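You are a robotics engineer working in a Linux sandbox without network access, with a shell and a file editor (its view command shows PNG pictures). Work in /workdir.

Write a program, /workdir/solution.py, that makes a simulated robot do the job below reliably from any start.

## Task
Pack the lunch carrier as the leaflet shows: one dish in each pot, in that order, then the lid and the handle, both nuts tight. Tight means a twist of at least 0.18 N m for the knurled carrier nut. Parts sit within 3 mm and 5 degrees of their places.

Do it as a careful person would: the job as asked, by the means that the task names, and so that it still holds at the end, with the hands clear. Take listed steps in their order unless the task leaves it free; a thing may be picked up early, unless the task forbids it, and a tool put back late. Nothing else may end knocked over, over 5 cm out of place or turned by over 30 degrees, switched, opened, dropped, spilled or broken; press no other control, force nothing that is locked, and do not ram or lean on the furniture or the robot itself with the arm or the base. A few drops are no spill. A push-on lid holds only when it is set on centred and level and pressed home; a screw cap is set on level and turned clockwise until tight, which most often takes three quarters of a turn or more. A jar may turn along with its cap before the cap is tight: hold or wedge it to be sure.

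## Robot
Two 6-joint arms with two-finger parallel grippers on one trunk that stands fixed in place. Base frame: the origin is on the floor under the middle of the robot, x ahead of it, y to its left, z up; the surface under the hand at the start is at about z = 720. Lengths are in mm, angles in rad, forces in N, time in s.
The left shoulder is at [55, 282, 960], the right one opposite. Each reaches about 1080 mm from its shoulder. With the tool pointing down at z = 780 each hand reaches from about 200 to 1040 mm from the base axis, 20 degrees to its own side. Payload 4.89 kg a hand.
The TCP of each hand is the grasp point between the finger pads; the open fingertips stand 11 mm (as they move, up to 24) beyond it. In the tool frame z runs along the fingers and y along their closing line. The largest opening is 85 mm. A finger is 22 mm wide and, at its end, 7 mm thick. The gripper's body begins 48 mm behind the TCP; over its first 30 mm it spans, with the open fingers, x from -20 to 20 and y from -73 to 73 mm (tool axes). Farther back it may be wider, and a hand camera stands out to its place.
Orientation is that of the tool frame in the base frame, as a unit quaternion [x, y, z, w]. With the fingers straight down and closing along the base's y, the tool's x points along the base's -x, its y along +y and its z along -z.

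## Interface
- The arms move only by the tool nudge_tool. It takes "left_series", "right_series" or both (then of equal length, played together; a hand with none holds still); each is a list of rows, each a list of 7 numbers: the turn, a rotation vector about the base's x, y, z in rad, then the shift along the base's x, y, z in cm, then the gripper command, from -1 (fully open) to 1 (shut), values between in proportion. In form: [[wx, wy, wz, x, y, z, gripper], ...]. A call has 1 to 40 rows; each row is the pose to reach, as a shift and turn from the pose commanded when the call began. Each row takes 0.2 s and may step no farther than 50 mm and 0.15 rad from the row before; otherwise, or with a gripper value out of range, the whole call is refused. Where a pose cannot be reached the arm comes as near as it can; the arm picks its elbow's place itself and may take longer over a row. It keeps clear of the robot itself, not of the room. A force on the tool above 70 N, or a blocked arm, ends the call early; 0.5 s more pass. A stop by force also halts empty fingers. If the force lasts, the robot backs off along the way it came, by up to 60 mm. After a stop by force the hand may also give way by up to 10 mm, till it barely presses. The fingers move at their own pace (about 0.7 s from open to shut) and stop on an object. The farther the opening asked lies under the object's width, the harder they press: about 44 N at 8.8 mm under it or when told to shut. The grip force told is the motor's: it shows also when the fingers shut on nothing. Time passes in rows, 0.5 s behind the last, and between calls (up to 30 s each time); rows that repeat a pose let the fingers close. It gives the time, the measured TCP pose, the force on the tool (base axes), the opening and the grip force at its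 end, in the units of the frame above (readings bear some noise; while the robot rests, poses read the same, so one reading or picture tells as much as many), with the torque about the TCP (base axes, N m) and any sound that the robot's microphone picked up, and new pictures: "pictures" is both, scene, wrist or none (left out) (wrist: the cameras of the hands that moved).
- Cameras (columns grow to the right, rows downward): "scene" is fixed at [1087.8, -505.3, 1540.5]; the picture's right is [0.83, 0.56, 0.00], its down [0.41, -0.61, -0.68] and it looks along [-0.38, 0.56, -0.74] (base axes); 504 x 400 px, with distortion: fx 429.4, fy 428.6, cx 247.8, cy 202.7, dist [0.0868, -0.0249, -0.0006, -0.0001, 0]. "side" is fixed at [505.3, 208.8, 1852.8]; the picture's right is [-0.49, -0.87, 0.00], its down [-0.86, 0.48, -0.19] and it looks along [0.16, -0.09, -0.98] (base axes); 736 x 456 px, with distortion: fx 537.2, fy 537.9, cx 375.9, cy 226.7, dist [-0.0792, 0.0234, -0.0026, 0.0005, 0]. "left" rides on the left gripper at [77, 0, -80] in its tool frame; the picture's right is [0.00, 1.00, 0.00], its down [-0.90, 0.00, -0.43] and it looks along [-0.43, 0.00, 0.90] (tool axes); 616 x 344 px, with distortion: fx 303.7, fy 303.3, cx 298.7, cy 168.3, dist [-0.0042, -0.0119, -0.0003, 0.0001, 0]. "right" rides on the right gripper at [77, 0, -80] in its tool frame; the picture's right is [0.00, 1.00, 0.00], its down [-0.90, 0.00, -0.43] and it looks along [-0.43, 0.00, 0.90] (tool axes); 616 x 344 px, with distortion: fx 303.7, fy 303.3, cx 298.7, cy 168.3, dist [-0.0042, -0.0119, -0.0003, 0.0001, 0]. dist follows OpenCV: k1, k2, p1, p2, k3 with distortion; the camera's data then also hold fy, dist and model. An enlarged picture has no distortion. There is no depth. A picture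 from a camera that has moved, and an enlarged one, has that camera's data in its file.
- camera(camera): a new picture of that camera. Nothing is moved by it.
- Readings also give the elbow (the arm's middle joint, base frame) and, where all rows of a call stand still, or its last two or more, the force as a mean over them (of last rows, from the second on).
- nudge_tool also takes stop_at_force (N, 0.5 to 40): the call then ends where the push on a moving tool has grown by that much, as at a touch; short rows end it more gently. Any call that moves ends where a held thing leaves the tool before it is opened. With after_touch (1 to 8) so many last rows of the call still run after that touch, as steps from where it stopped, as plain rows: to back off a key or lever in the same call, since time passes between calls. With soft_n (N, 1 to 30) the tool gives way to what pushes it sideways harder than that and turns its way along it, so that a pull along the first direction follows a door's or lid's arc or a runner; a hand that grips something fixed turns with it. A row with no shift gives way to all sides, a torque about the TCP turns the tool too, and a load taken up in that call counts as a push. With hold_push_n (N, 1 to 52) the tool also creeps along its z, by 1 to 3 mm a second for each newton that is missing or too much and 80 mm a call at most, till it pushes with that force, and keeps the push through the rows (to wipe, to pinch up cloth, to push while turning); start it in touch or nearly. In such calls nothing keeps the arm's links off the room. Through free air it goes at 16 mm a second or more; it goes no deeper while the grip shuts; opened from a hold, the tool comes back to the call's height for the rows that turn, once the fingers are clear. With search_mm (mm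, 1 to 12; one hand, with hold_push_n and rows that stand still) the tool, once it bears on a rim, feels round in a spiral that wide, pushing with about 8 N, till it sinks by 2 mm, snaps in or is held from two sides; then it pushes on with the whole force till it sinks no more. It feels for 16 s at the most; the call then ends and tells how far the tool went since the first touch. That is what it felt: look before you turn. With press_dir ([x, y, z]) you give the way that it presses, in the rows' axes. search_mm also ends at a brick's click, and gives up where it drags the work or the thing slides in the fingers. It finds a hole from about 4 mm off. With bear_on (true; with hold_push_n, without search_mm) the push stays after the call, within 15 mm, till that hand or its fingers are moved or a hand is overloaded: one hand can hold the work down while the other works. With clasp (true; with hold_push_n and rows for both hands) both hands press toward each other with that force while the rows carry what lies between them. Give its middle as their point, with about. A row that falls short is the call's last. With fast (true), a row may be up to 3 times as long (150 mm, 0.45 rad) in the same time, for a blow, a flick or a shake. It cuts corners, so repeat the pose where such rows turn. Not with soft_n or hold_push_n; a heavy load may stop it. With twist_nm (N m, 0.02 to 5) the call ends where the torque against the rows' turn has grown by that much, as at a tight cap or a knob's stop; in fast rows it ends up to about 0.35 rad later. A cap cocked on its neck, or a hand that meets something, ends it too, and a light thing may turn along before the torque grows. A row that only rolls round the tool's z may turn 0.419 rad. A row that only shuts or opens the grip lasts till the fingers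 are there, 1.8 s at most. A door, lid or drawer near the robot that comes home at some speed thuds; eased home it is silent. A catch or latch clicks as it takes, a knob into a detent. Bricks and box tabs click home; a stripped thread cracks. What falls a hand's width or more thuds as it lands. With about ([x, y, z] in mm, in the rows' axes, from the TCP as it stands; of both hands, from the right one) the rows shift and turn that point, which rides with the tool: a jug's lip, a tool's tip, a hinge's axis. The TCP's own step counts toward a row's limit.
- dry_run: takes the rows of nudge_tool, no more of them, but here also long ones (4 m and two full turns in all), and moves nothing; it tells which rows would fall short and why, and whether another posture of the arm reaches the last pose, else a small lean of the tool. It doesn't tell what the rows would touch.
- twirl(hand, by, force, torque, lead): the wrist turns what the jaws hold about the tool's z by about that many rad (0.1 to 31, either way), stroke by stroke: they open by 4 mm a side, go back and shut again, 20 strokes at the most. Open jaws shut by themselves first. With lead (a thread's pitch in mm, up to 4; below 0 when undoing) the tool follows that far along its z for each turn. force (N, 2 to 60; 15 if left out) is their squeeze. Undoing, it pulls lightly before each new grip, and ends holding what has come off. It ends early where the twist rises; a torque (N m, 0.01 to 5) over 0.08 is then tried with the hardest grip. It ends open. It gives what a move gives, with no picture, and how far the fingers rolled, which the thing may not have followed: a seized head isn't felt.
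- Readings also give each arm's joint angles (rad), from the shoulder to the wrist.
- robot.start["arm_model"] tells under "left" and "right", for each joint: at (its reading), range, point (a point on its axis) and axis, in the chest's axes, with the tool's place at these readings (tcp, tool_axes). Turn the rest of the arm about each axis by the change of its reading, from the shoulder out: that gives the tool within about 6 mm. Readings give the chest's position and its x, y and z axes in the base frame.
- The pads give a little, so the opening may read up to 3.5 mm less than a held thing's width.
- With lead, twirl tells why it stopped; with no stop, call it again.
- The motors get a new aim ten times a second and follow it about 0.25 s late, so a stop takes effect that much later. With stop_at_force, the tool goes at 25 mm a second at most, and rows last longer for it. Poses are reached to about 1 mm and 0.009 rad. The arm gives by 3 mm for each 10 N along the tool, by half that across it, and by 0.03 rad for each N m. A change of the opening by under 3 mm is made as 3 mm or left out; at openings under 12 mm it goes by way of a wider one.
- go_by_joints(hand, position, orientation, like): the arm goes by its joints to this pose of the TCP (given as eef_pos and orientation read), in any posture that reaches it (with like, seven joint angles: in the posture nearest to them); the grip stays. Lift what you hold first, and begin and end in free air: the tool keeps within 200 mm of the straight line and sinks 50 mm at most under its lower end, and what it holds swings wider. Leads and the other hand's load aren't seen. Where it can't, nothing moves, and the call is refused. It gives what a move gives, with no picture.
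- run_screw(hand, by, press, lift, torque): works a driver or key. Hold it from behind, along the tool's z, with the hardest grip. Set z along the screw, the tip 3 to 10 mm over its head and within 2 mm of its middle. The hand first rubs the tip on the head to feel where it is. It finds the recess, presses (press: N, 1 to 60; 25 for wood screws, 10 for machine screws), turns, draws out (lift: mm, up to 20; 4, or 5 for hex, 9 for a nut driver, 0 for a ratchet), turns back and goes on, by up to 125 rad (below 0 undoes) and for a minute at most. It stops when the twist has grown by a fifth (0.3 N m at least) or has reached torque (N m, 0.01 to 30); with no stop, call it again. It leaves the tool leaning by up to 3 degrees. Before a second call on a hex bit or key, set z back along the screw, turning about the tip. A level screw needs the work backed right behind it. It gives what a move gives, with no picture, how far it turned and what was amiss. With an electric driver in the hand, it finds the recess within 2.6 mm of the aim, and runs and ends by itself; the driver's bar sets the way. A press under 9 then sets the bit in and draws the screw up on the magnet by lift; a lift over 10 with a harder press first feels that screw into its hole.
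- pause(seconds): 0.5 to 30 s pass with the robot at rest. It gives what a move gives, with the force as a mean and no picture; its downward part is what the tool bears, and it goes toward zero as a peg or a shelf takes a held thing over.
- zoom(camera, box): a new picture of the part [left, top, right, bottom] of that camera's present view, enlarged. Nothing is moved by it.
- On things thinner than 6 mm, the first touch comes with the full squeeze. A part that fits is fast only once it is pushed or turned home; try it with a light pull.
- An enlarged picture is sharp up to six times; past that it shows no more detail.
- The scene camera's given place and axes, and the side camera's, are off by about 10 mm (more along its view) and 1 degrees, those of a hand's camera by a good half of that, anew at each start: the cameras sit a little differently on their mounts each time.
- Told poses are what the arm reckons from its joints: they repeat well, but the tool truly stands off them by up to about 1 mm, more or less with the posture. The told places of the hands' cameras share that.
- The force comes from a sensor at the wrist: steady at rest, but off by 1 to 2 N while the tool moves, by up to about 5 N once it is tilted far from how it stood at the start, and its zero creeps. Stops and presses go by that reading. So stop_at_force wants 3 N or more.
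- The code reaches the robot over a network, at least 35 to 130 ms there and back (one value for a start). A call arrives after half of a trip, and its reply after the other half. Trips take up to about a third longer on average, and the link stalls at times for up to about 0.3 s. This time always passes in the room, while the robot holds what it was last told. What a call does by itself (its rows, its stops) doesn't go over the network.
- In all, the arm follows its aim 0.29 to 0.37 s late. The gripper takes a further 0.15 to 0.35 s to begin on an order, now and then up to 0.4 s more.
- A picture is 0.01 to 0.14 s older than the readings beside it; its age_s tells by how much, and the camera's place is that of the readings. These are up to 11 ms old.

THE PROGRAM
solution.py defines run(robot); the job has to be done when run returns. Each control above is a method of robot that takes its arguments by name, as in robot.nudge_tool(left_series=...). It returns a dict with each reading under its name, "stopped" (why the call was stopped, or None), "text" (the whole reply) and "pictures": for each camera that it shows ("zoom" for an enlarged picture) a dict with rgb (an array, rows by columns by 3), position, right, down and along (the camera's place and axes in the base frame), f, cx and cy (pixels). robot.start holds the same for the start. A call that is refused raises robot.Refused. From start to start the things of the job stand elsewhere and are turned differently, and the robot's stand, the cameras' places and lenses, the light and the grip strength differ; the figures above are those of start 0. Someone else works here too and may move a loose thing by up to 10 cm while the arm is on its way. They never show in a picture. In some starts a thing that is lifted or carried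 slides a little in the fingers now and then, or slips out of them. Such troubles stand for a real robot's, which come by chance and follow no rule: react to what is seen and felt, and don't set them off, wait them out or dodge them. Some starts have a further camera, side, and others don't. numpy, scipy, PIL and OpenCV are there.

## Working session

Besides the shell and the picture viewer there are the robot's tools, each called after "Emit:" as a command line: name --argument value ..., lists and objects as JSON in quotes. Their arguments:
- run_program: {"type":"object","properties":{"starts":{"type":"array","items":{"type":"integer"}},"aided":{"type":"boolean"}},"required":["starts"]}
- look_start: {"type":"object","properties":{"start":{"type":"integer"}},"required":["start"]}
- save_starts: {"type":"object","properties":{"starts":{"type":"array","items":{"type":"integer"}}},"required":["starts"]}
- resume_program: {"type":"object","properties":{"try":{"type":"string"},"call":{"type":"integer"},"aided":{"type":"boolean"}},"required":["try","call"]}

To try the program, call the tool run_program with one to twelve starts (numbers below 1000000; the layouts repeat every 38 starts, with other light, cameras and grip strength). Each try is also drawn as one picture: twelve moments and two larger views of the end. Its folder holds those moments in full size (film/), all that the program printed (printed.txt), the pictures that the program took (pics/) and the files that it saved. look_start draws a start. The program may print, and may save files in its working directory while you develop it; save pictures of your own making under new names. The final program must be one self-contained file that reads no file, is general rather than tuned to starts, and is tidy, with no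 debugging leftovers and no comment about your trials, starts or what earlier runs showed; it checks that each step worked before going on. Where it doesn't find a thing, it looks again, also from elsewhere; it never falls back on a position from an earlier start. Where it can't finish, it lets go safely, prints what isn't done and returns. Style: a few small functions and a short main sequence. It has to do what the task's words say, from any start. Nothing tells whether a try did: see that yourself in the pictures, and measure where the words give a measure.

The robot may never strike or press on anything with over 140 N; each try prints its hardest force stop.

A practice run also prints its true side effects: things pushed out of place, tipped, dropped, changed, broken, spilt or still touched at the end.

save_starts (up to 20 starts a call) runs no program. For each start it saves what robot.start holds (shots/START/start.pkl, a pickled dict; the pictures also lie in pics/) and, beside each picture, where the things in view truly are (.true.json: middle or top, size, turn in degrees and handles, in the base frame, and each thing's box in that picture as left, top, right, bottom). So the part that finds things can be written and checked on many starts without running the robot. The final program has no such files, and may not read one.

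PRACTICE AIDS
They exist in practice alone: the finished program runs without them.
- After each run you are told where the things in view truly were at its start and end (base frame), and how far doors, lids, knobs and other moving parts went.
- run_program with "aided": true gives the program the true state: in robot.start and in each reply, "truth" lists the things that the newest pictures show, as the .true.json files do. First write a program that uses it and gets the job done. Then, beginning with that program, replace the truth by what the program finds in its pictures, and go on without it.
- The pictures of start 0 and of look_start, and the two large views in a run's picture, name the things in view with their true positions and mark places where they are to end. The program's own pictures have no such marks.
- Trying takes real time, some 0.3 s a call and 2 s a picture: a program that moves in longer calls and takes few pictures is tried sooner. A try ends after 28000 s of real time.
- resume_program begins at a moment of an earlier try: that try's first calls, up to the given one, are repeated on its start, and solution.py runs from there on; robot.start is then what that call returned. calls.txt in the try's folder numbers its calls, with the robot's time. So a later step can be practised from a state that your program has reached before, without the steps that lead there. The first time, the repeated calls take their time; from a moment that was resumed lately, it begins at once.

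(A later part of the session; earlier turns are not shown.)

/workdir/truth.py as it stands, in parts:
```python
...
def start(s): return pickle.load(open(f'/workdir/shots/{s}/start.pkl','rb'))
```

View /tmp/side9.png

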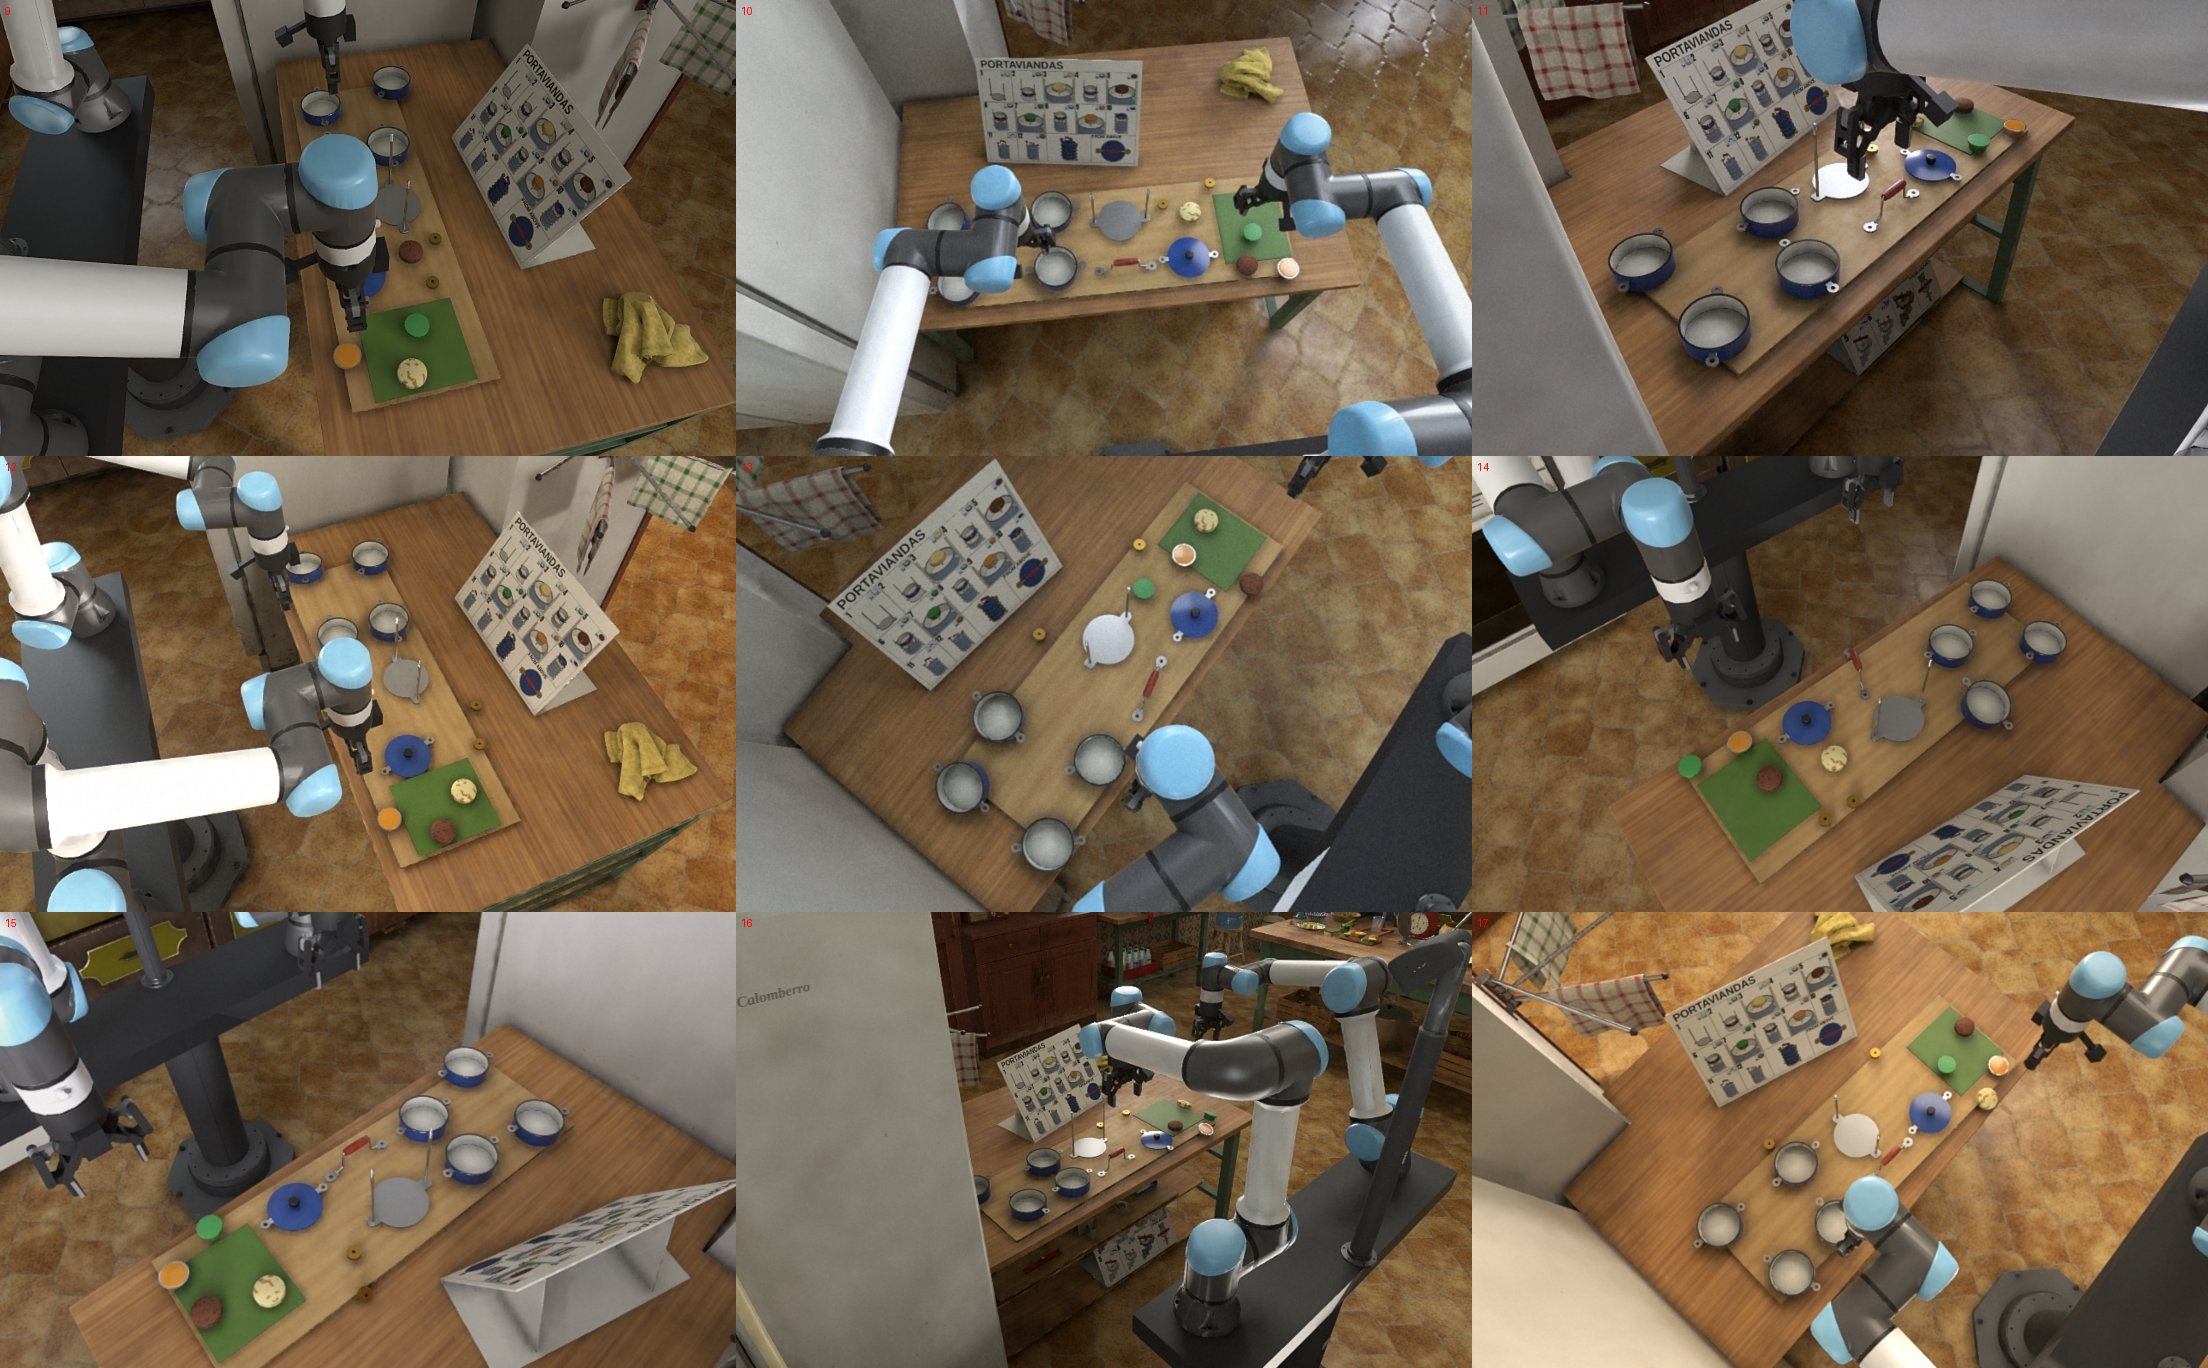

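View /tmp/side18.png

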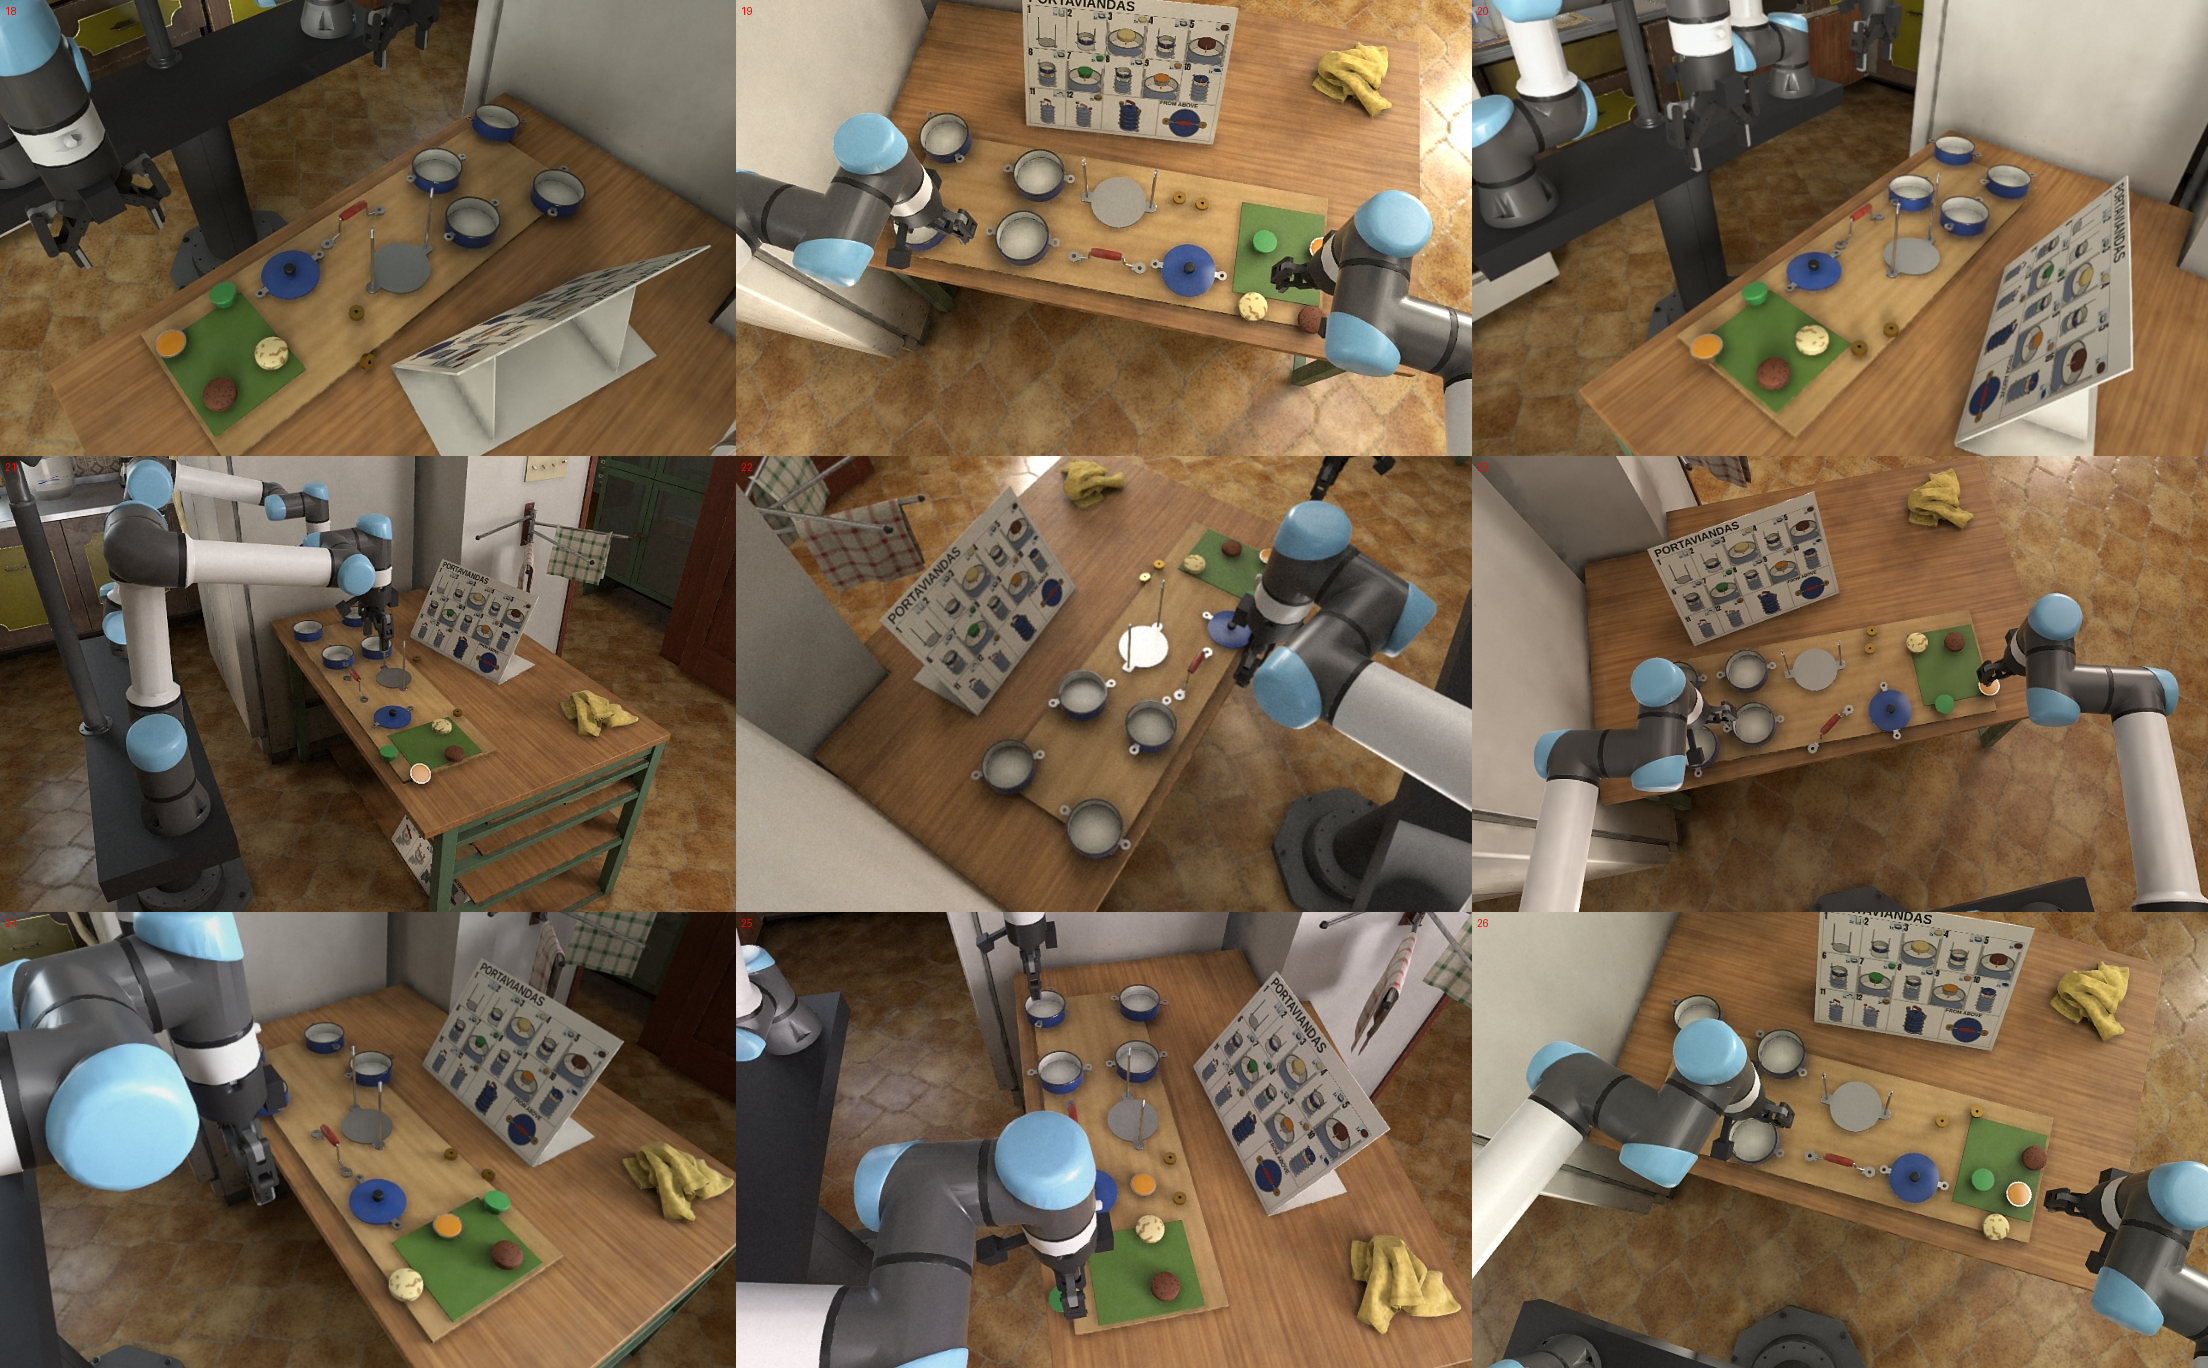

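View /tmp/side27.png

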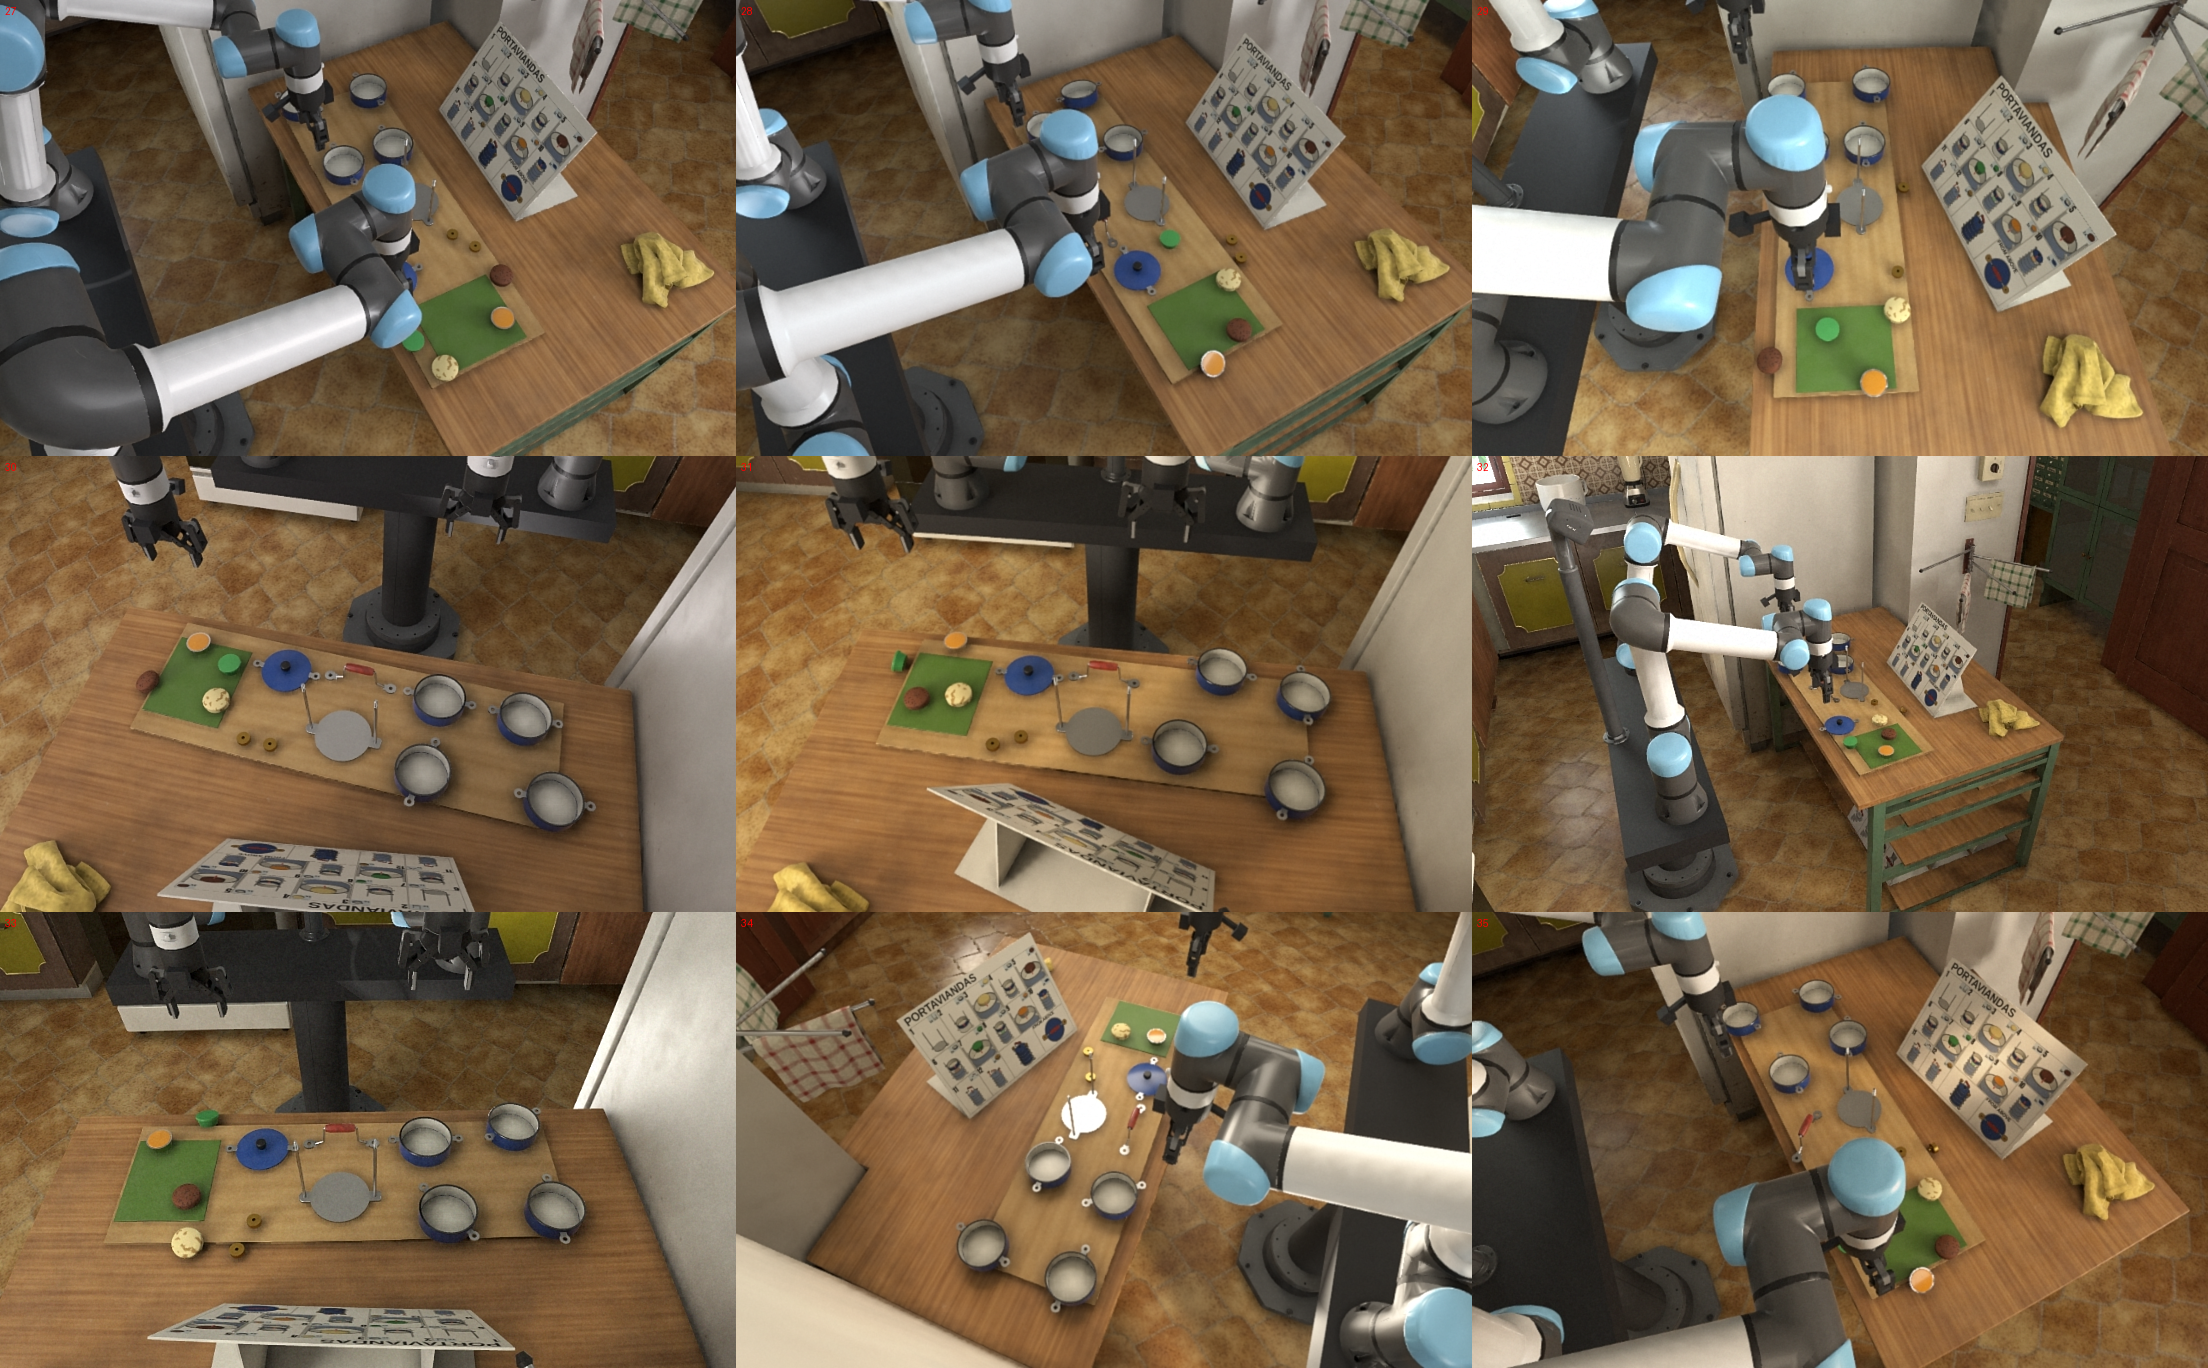

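```bash
mkdir -p /workdir/dev; cd /workdir; cat > dev/base.py <<'E'
import math
import numpy as np
import cv2
from scipy.spatial.transform import Rotation as Rot

DOWN = np.array([[-1.0, 0, 0], [0, 1, 0], [0, 0, -1]])

def rz(a):
    return Rot.from_rotvec([0, 0, a]).as_matrix()

def rot(v):
    return Rot.from_rotvec(v).as_matrix()

class Arm:
    def __init__(self, robot, side):
        self.robot, self.side = robot, side
        self.read(robot.start)
        self.cp, self.cR = self.p.copy(), self.R.copy()
        self.grip = -1.0
    def read(self, r):
        s = self.side
        self.last = r
        self.p = np.array(r[s + '_eef_pos'], float)
        self.R = Rot.from_quat(r[s + '_orientation']).as_matrix()
        self.F = np.array(r[s + '_wrist_force'], float)
        self.M = np.array(r[s + '_moment'], float)
        self.width = r[s + '_grip_width']
        self.gf = r[s + '_grip_force']
        self.q = np.array(r[s + '_joint angles'], float)
    def move(self, p=None, R=None, grip=None, step=40.0, turn=0.13, hold=1, **kw):
        p = self.cp if p is None else np.array(p, float)
        R = self.cR if R is None else R
        if grip is not None: self.grip = grip
        while True:
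            w = Rot.from_matrix(R @ self.cR.T).as_rotvec()
            d = p - self.cp
            n = max(1, math.ceil(np.linalg.norm(d) / step), math.ceil(np.linalg.norm(w) / turn))
            m = min(n, 40 - hold)
            rows = [[*(w * i / n), *(d * i / n / 10), self.grip] for i in range(1, m + 1)]
            if m == n: rows += [rows[-1]] * hold
            r = self.robot.nudge_tool(**{self.side + '_series': [[float(x) for x in row] for row in rows]}, **kw)
            self.read(r)
            if r['stopped']:
                self.cp, self.cR = self.p.copy(), self.R.copy()
                return r
            self.cp = self.cp + d * m / n
            self.cR = rot(w * m / n) @ self.cR
            if m == n: return r
E
cat > dev/ex1.py <<'E'
import pickle
def run(robot):
    L, Rr = Arm(robot,'left'), Arm(robot,'right')
    print(robot.start.keys())
    def shot(a, target, dist=179, yaw=0, tilt=0, zooms=((154,86,462,258),)):
        R = rz(yaw) @ rot([0,tilt,0]) @ DOWN
        cam = np.array([77,0,-80.]); al=np.array([-.43,0,.903])
        p = np.array(target) - R @ (cam + al*dist)
        r=a.move(p,R,pictures='wrist')
        print(a.side, p.round(1), a.p, r['stopped'])
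        for z in zooms:
            r=robot.zoom(camera=a.side, box=list(z))
        return r
    r=shot(Rr,[634,-99,740],260)
    print(r['text']); print({k:(v if k!='rgb' else v.shape) for k,v in r['pictures']['zoom'].items()})
    r=shot(Rr,[614,65,750],290,zooms=[(200,110,400,222)])
    r=shot(Rr,[825,-100,740],300,zooms=[(200,110,400,222),(300,130,400,186)])
    r=shot(Rr,[690,-270,740],300)
    Rr.move([560,-300,1050],DOWN)
    r=shot(L,[620,240,750],260,zooms=[(180,100,420,234),(340,130,440,186)])
    L.move([600,200,1050],DOWN)
    r=shot(L,[749,70,830],330,tilt=-0.3,zooms=[(180,50,420,290),(320,150,420,250),(320,200,420,300)])
    print(r['text'])
    r=shot(L,[1050,150,880],420,tilt=-0.6,zooms=[(150,50,450,290)])
    print(r['text'])
E
cat dev/base.py dev/ex1.py > solution.py
```

```text
(no output)
```

Emit:
run_program --starts '[0]' --aided true

```text
start 0: the program ran to its end; ended at 19 s after 20 calls; force stops 0; side effects: none; picture: runs/003_start0/film.png
truly, at the start (base frame, mm): lunch carrier frame middle [749.0, 70.0, 816.0], turned -88.0 degrees; carrier pot middle [783.0, 250.0, 749.0], turned -148.0 degrees; thick corn cake middle [707.0, -240.0, 744.0], turned 49.0 degrees; carrier pot middle [620.0, 240.0, 749.0], turned -88.0 degrees; pork patty middle [765.0, -319.0, 745.0], turned -88.0 degrees; carrier pot middle [822.0, 459.0, 749.0], turned -49.0 degrees; green sauce tub middle [603.0, -225.0, 744.0], turned 177.0 degrees; carrier pot middle [579.0, 438.0, 749.0], turned 82.0 degrees; little caramel flan middle [597.0, -304.0, 742.0], turned -23.0 degrees; carrier lid middle [634.0, -99.0, 744.0], turned -88.0 degrees; carrier handle middle [614.0, 65.0, 760.0], turned -88.0 degrees; knurled carrier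 nut middle [819.0, -49.0, 738.0], turned -160.0 degrees; knurled carrier nut middle [833.0, -151.0, 738.0], turned -48.0 degrees; green serving mat middle [713.0, -276.0, 732.0], turned -88.0 degrees; lunch board middle [699.0, 68.0, 725.0], turned -88.0 degrees
truly, at the end (base frame, mm): lunch carrier frame middle [749.0, 70.0, 816.0], turned -88.0 degrees; carrier pot middle [783.0, 250.0, 749.0], turned -148.0 degrees; thick corn cake middle [707.0, -240.0, 744.0], turned 49.0 degrees; carrier pot middle [620.0, 240.0, 749.0], turned -88.0 degrees; pork patty middle [765.0, -319.0, 745.0], turned -88.0 degrees; carrier pot middle [822.0, 459.0, 749.0], turned -49.0 degrees; green sauce tub middle [603.0, -225.0, 744.0], turned 177.0 degrees; carrier pot middle [579.0, 438.0, 749.0], turned 82.0 degrees; little caramel flan middle [597.0, -304.0, 742.0], turned -23.0 degrees; carrier lid middle [634.0, -99.0, 744.0], turned -88.0 degrees; carrier handle middle [614.0, 65.0, 760.0], turned -88.0 degrees; knurled carrier nut middle [819.0, -49.0, 738.0], turned -160.0 degrees; knurled carrier nut middle [833.0, -151.0, 738.0], turned -48.0 degrees; green serving mat middle [713.0, -276.0, 732.0], turned -88.0 degrees; lunch board middle [699.0, 68.0, 725.0], turned -88.0 degrees; lunch carrier leaflet middle [1070.0, 93.0, 853.0], turned -104.0 degrees
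dict_keys(['stopped', 'text', 'clock', 'left_eef_pos', 'left_orientation', 'left_wrist_force', 'left_moment', 'left_grip_width', 'left_grip_force', 'left_joint angles', 'left_elbow', 'right_eef_pos', 'right_orientation', 'right_wrist_force', 'right_moment', 'right_grip_width', 'right_grip_force', 'right_joint angles', 'right_elbow', 'chest position', 'chest axes', 'truth', 'pictures', 'arm_model'])
right [599.2 -99.  894.8] [598.8 -98.9 894.5] None
1.99 times; it has an f, cx and cy of its own
{'position': array([523.1, -99.3, 974.4]), 'right': array([-1.3e-03,  1.0e+00,  1.0e-04]), 'down': array([0.9027, 0.0011, 0.4303]), 'along': array([ 4.303e-01,  6.000e-04, -9.027e-01]), 'f': 605.6, 'cx': 289.3, 'cy': 165.6, 'age_s': 0.04, 'rgb': (346, 616, 3)}
right [566.3  65.  931.9] [565.8  64.9 931.8] None
right [ 773.  -100.   930.9] [ 773.1 -100.2  930.4] None
right [ 638.  -270.   930.9] [ 637.6 -270.1  930.9] None
left [585.2 240.  904.8] [585.5 240.1 904.8] None
left [ 622.6   70.  1019.1] [ 622.5   70.2 1018.9] None
3.45 times; it has an f, cx and cy of its own
left [ 795.5  150.  1068.5] [ 795.8  150.6 1068.8] None
1.44 times; it has an f, cx and cy of its own
```

```bash
cd /workdir; ls -R runs/003_start0; cat runs/003_start0/calls.txt; python3 -c "
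from PIL import Image
import glob
fs=sorted(glob.glob('runs/003_start0/pics/*zoom*.png'))
ims=[Image.open(f) for f in fs]
print([i.size for i in ims])
W=Image.new('RGB',(616*3,620*4))
y=0
for k in range(0,len(ims),3):
    for j,i in enumerate(ims[k:k+3]): W.paste(i,(616*j,y))
    y+=max(i.size[1] for i in ims[k:k+3])
W.crop((0,0,616*3,y)).save('/tmp/a.png')
"
```

```text
runs/003_start0:
calls.txt
film
film.png
pics
printed.txt
solution.py

runs/003_start0/film:
00_0s.png
01_0s.png
02_7s.png
03_7s.png
04_7s.png
05_13s.png
06_13s.png
07_19s.png
08_19s.png
09_19s.png
10_19s.png
11_19s.png

runs/003_start0/pics:
000_left.json
000_left.png
000_right.json
000_right.png
000_scene.json
000_scene.png
000_side.json
000_side.png
001_right.json
001_right.png
002_zoom.json
002_zoom.png
003_right.json
003_right.png
004_zoom.json
004_zoom.png
005_right.json
005_right.png
007_zoom.json
007_zoom.png
008_zoom.json
008_zoom.png
009_right.json
009_right.png
010_zoom.json
010_zoom.png
012_left.json
012_left.png
014_zoom.json
014_zoom.png
015_zoom.json
015_zoom.png
017_left.json
017_left.png
018_zoom.json
018_zoom.png
019_zoom.json
019_zoom.png
020_zoom.json
020_zoom.png
021_left.json
021_left.png
023_zoom.json
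023_zoom.png
1 2.1 s nudge_tool
2 2.3 s zoom
3 4.2 s nudge_tool
4 4.4 s zoom
5 6.7 s nudge_tool
6 6.8 s zoom
7 7.0 s zoom
8 9.1 s nudge_tool
9 9.2 s zoom
10 11.0 s nudge_tool
11 12.8 s nudge_tool
12 12.9 s zoom
13 13.0 s zoom
14 14.8 s nudge_tool
15 16.5 s nudge_tool
16 16.7 s zoom
17 16.8 s zoom
18 16.9 s zoom
19 18.9 s nudge_tool
20 19.0 s zoom
[(616, 346), (616, 346), (616, 346), (616, 346), (616, 346), (616, 346), (616, 346), (616, 346), (616, 346), (616, 346), (616, 346)]
```

View /tmp/a.png

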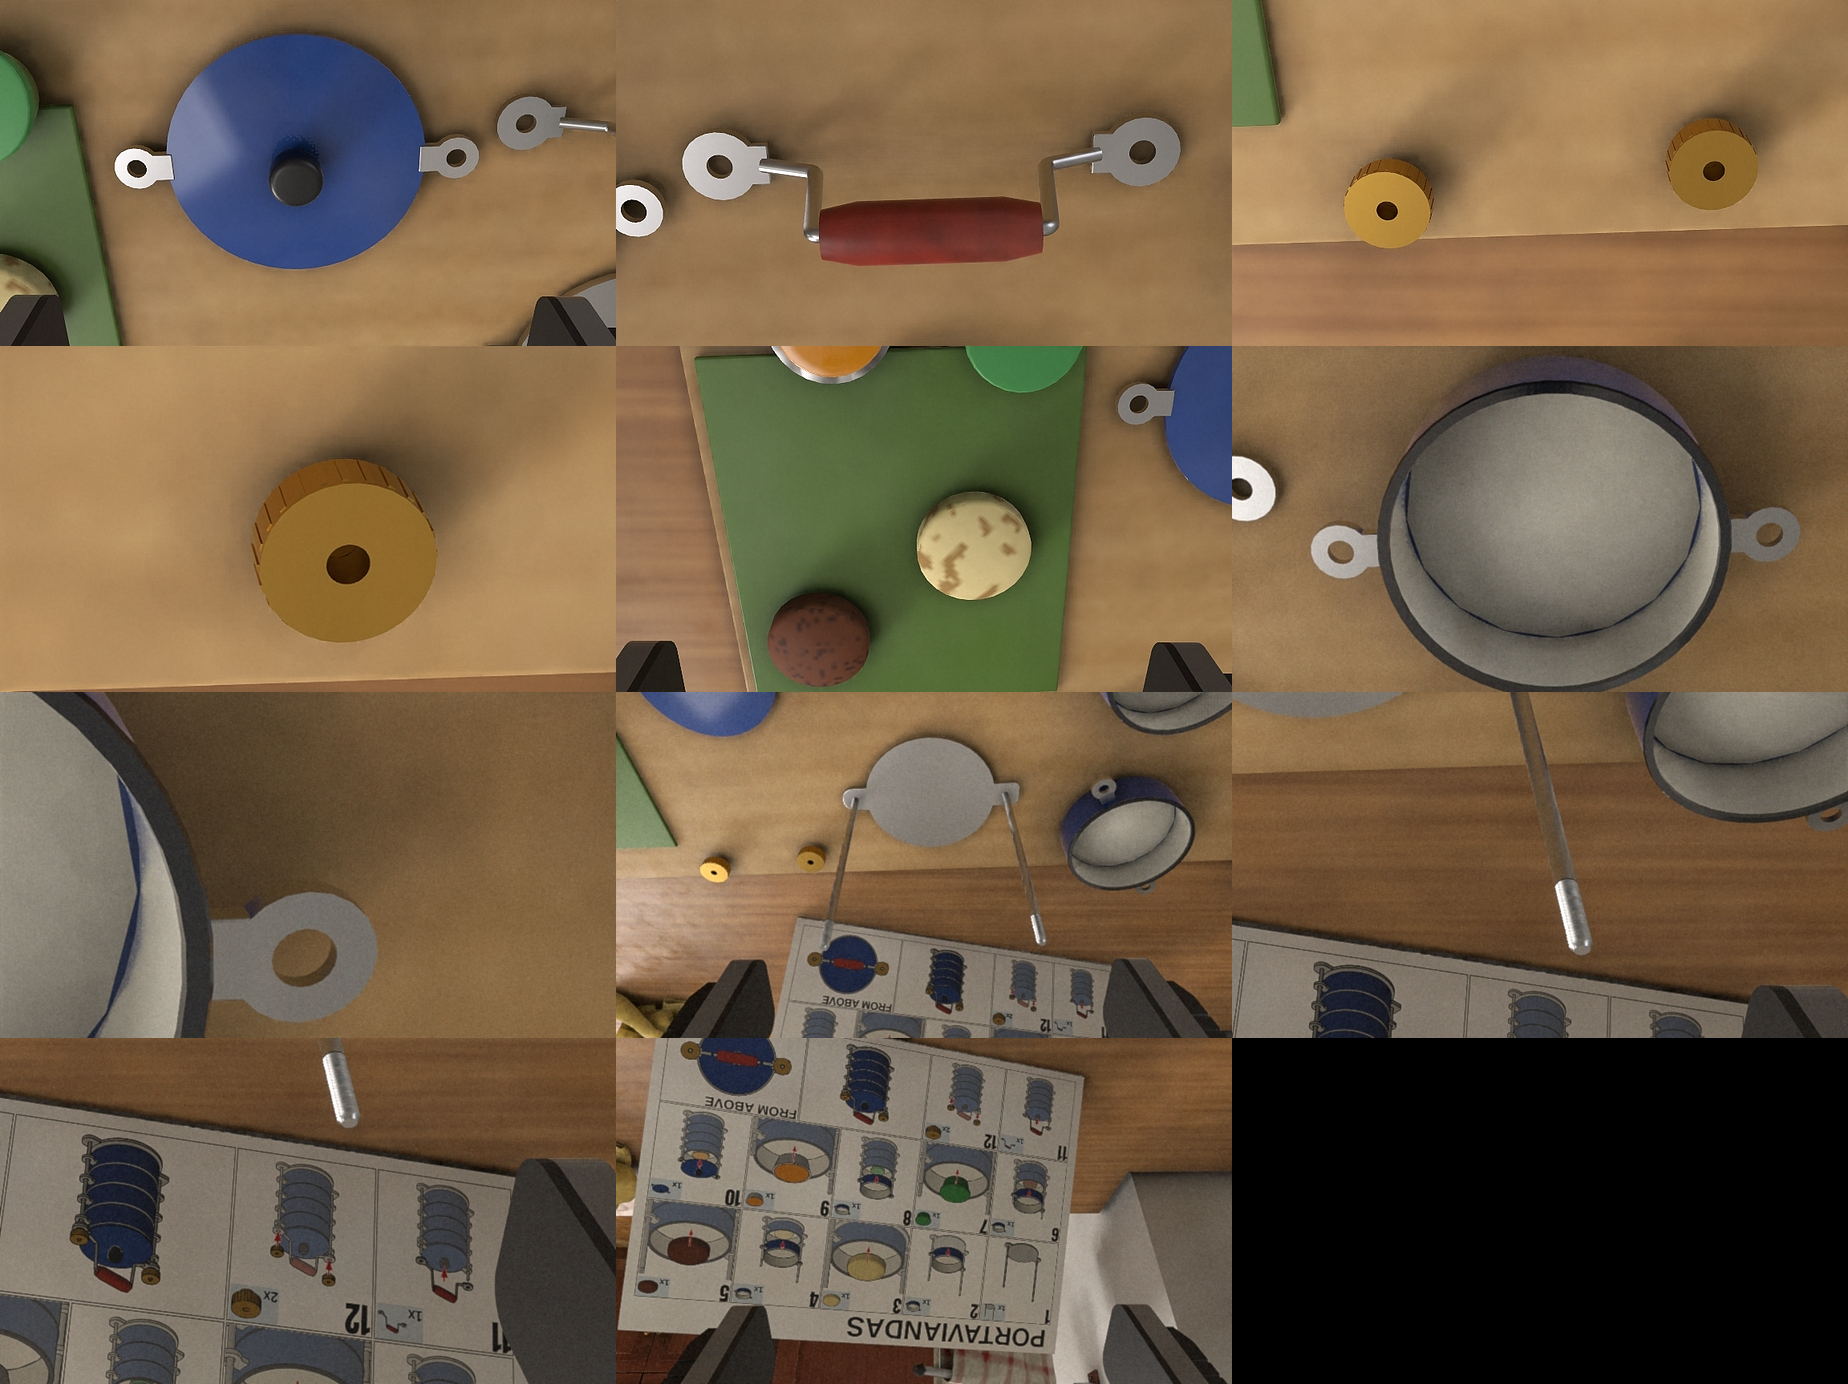

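```bash
cd /workdir; cat > dev/ex2.py <<'E'
import pickle, time
def run(robot):
    t0=time.time()
    L, Rr = Arm(robot,'left'), Arm(robot,'right')
    def cam_at(a, c, yaw=0, tilt=0, zooms=(), pics='wrist'):
        R = rz(yaw) @ rot([0,tilt,0]) @ DOWN
        cam = np.array([77,0,-80.])
        p = np.array(c) - R @ cam
        r=a.move(p,R,pictures=pics)
        print(a.side, p.round(1), a.p, r['stopped'], a.q, round(time.time()-t0))
        for z in zooms:
            r=robot.zoom(camera=a.side, box=list(z))
        return r
    T=-1.126
    Z=lambda u,v,k:(u-308/k,v-172/k,u+308/k,v+172/k)
    cam_at(Rr,[380,-265,950],tilt=T,pics='none')
    cam_at(Rr,[380,-265,765],tilt=T,zooms=[Z(299,145,3)])
    cam_at(Rr,[380,-99,755],tilt=T,zooms=[Z(299,150,2.6)])
    cam_at(Rr,[400,-240,800],tilt=T+0.2,zooms=[Z(280,150,3)])
    cam_at(Rr,[380,-265,950],tilt=T,pics='none')
    Rr.move([560,-300,1050],DOWN)
    cam_at(L,[380,240,950],tilt=T,pics='none')
    cam_at(L,[380,240,755],tilt=T,zooms=[Z(299,155,2.6),Z(360,160,6)])
    cam_at(L,[380,65,760],tilt=T,zooms=[Z(299,165,2.4),Z(220,140,6),Z(240,275,6)])
    cam_at(L,[380,65,890],tilt=T,zooms=[Z(245,168,6),Z(358,168,6)])
    cam_at(L,[380,240,950],tilt=T,pics='none')
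    L.move([560,250,1050],DOWN)
    cam_at(L,[450,300,1100],yaw=1.2,tilt=-0.5)
    cam_at(L,[600,250,1100],yaw=1.57,tilt=-0.5)
    # look at the right gripper
    L.move([560,250,1050],DOWN)
    Rr.move([600,-100,1000],rz(-1.5708)@DOWN)
    cam_at(L,[600,200,1050],yaw=-1.5708,tilt=T)
    for g in (-1,0.0,0.37,1):
        Rr.move(grip=g,hold=5); print(g,Rr.width,Rr.gf)
        robot.zoom(camera='left',box=list(Z(299,168,1.3)))
    Rr.move([600,-100,1000],DOWN,grip=0.37)
    robot.zoom(camera='left',box=list(Z(299,168,1.3)))
    Rr.move([600,-100,1000],rz(1.5708)@DOWN)
    robot.zoom(camera='left',box=list(Z(299,168,1.3)))
    print(time.time()-t0)
E
cat dev/base.py dev/ex2.py > solution.py
```

```text
(no output)
```

Emit:
run_program --starts '[0]'

```text
start 0: the program ran to its end; ended at 61 s after 39 calls; force stops 0; side effects: none; picture: runs/004_start0/film.png
truly, at the start (base frame, mm): lunch carrier frame middle [749.0, 70.0, 816.0], turned -88.0 degrees; carrier pot middle [783.0, 250.0, 749.0], turned -148.0 degrees; thick corn cake middle [707.0, -240.0, 744.0], turned 49.0 degrees; carrier pot middle [620.0, 240.0, 749.0], turned -88.0 degrees; pork patty middle [765.0, -319.0, 745.0], turned -88.0 degrees; carrier pot middle [822.0, 459.0, 749.0], turned -49.0 degrees; green sauce tub middle [603.0, -225.0, 744.0], turned 177.0 degrees; carrier pot middle [579.0, 438.0, 749.0], turned 82.0 degrees; little caramel flan middle [597.0, -304.0, 742.0], turned -23.0 degrees; carrier lid middle [634.0, -99.0, 744.0], turned -88.0 degrees; carrier handle middle [614.0, 65.0, 760.0], turned -88.0 degrees; knurled carrier nut middle [819.0, -49.0, 738.0], turned -160.0 degrees; knurled carrier nut middle [833.0, -151.0, 738.0], turned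 -48.0 degrees; green serving mat middle [713.0, -276.0, 732.0], turned -88.0 degrees; lunch board middle [699.0, 68.0, 725.0], turned -88.0 degrees
truly, at the end (base frame, mm): lunch carrier frame middle [749.0, 70.0, 816.0], turned -88.0 degrees; carrier pot middle [783.0, 250.0, 749.0], turned -148.0 degrees; thick corn cake middle [707.0, -240.0, 744.0], turned 49.0 degrees; carrier pot middle [620.0, 240.0, 749.0], turned -88.0 degrees; pork patty middle [765.0, -319.0, 745.0], turned -88.0 degrees; carrier pot middle [822.0, 459.0, 749.0], turned -49.0 degrees; green sauce tub middle [603.0, -225.0, 744.0], turned 177.0 degrees; carrier pot middle [579.0, 438.0, 749.0], turned 82.0 degrees; little caramel flan middle [597.0, -304.0, 742.0], turned -23.0 degrees; carrier lid middle [634.0, -99.0, 744.0], turned -88.0 degrees; carrier handle middle [614.0, 65.0, 760.0], turned -88.0 degrees; knurled carrier nut middle [819.0, -49.0, 738.0], turned -160.0 degrees; knurled carrier nut middle [833.0, -151.0, 738.0], turned -48.0 degrees; lunch board middle [699.0, 68.0, 725.0], turned -88.0 degrees; green serving mat middle [713.0, -276.0, 732.0], turned -88.0 degrees
right [ 485.3 -265.   985.1] [ 484.9 -265.3  985.1] None [0.094 0.182 0.    2.702 4.009 1.653 0.038] 2
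right [ 485.3 -265.   800.1] [ 486.8 -264.1  813.6] None [0.106 1.047 0.    2.594 4.76  1.674 0.049] 4
right [485.3 -99.  790.1] [486.2 -97.9 803.5] None [0.644 0.93  0.    2.292 4.25  2.149 0.318] 7
right [ 510.2 -240.   813.5] [ 510.9 -239.   826.4] None [0.175 0.712 0.    2.566 4.191 1.714 0.112] 10
right [ 485.3 -265.   985.1] [ 486.4 -264.2  998.3] None [0.103 0.11  0.    2.684 3.911 1.663 0.047] 12
left [485.3 240.  985.1] [484.5 240.2 985.3] None [0.206 0.204 0.    2.656 3.978 1.756 0.087] 16
left [485.3 240.  790.1] [485.7 239.8 789.7] None [0.206 1.107 0.    2.524 4.747 1.758 0.087] 19
left [485.3  65.  795.1] [485.4  64.9 795.4] None [0.712 0.951 0.    2.218 4.175 2.203 0.354] 22
left [485.3  65.  925.1] [485.2  65.  925. ] None [0.71  0.557 0.    2.299 3.862 2.201 0.354] 25
left [485.3 240.  985.1] [484.9 239.  984.6] None [0.208 0.206 0.    2.655 3.978 1.758 0.089] 28
left [ 488.4  398.7 1066.7] [ 488.   398.4 1066.7] None [-0.014 -0.209  0.     2.08   2.073  2.028  1.141] 33
left [ 600.1  355.9 1066.7] [ 600.3  355.7 1066.3] None [0.082 0.173 0.    1.641 1.768 2.065 1.669] 35
left [ 600.    94.7 1085.1] [ 600.2   94.6 1085.2] None [-0.051  0.199  0.     1.84   1.939  0.449 -1.682] 45
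-1 85.3 0.1
0.0 43.2 0.0
0.37 27.2 0.0
1 0.0 33.0
61.920344829559326
```

```bash
cd /workdir; cat > dev/sheet.py <<'E'
import sys,glob
from PIL import Image, ImageDraw
def sheet(fs,out='/tmp/a.png',cols=3,w=616):
    ims=[]
    for f in fs:
        i=Image.open(f).convert('RGB')
        if i.size[0]!=w: i=i.resize((w,round(i.size[1]*w/i.size[0])),Image.LANCZOS)
        ImageDraw.Draw(i).text((3,3),f.split('/')[-1],fill='red'); ims.append(i)
    H=sum(max(i.size[1] for i in ims[k:k+cols]) for k in range(0,len(ims),cols))
    W=Image.new('RGB',(w*cols,H)); y=0
    for k in range(0,len(ims),cols):
        for j,i in enumerate(ims[k:k+cols]): W.paste(i,(w*j,y))
        y+=max(i.size[1] for i in ims[k:k+cols])
    W.save(out)
if __name__=='__main__':
    sheet(sys.argv[4:],sys.argv[1],int(sys.argv[2]),int(sys.argv[3]))
E
ls runs; ls runs/*/pics | tail -70 | grep png | tr '\n' ' '
```

```text
003_start0
004_start0
018_zoom.png 019_zoom.png 020_zoom.png 021_left.png 023_zoom.png 000_left.png 000_right.png 000_scene.png 000_side.png 002_right.png 003_zoom.png 004_right.png 006_zoom.png 007_right.png 008_zoom.png 013_left.png 014_zoom.png 015_zoom.png 016_left.png 018_zoom.png 019_zoom.png 020_zoom.png 021_left.png 022_zoom.png 023_zoom.png 027_left.png 028_left.png 032_left.png 035_zoom.png 037_zoom.png 040_zoom.png 042_zoom.png 045_zoom.png 047_zoom.png 
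```

```bash
cd /workdir; python3 dev/sheet.py /tmp/a.png 3 616 $(ls runs/004_start0/pics/*.png | grep -v 000_ | head -15); python3 dev/sheet.py /tmp/b.png 3 616 $(ls runs/004_start0/pics/*.png | grep -v 000_ | tail -n +16)
```

```text
(no output)
```

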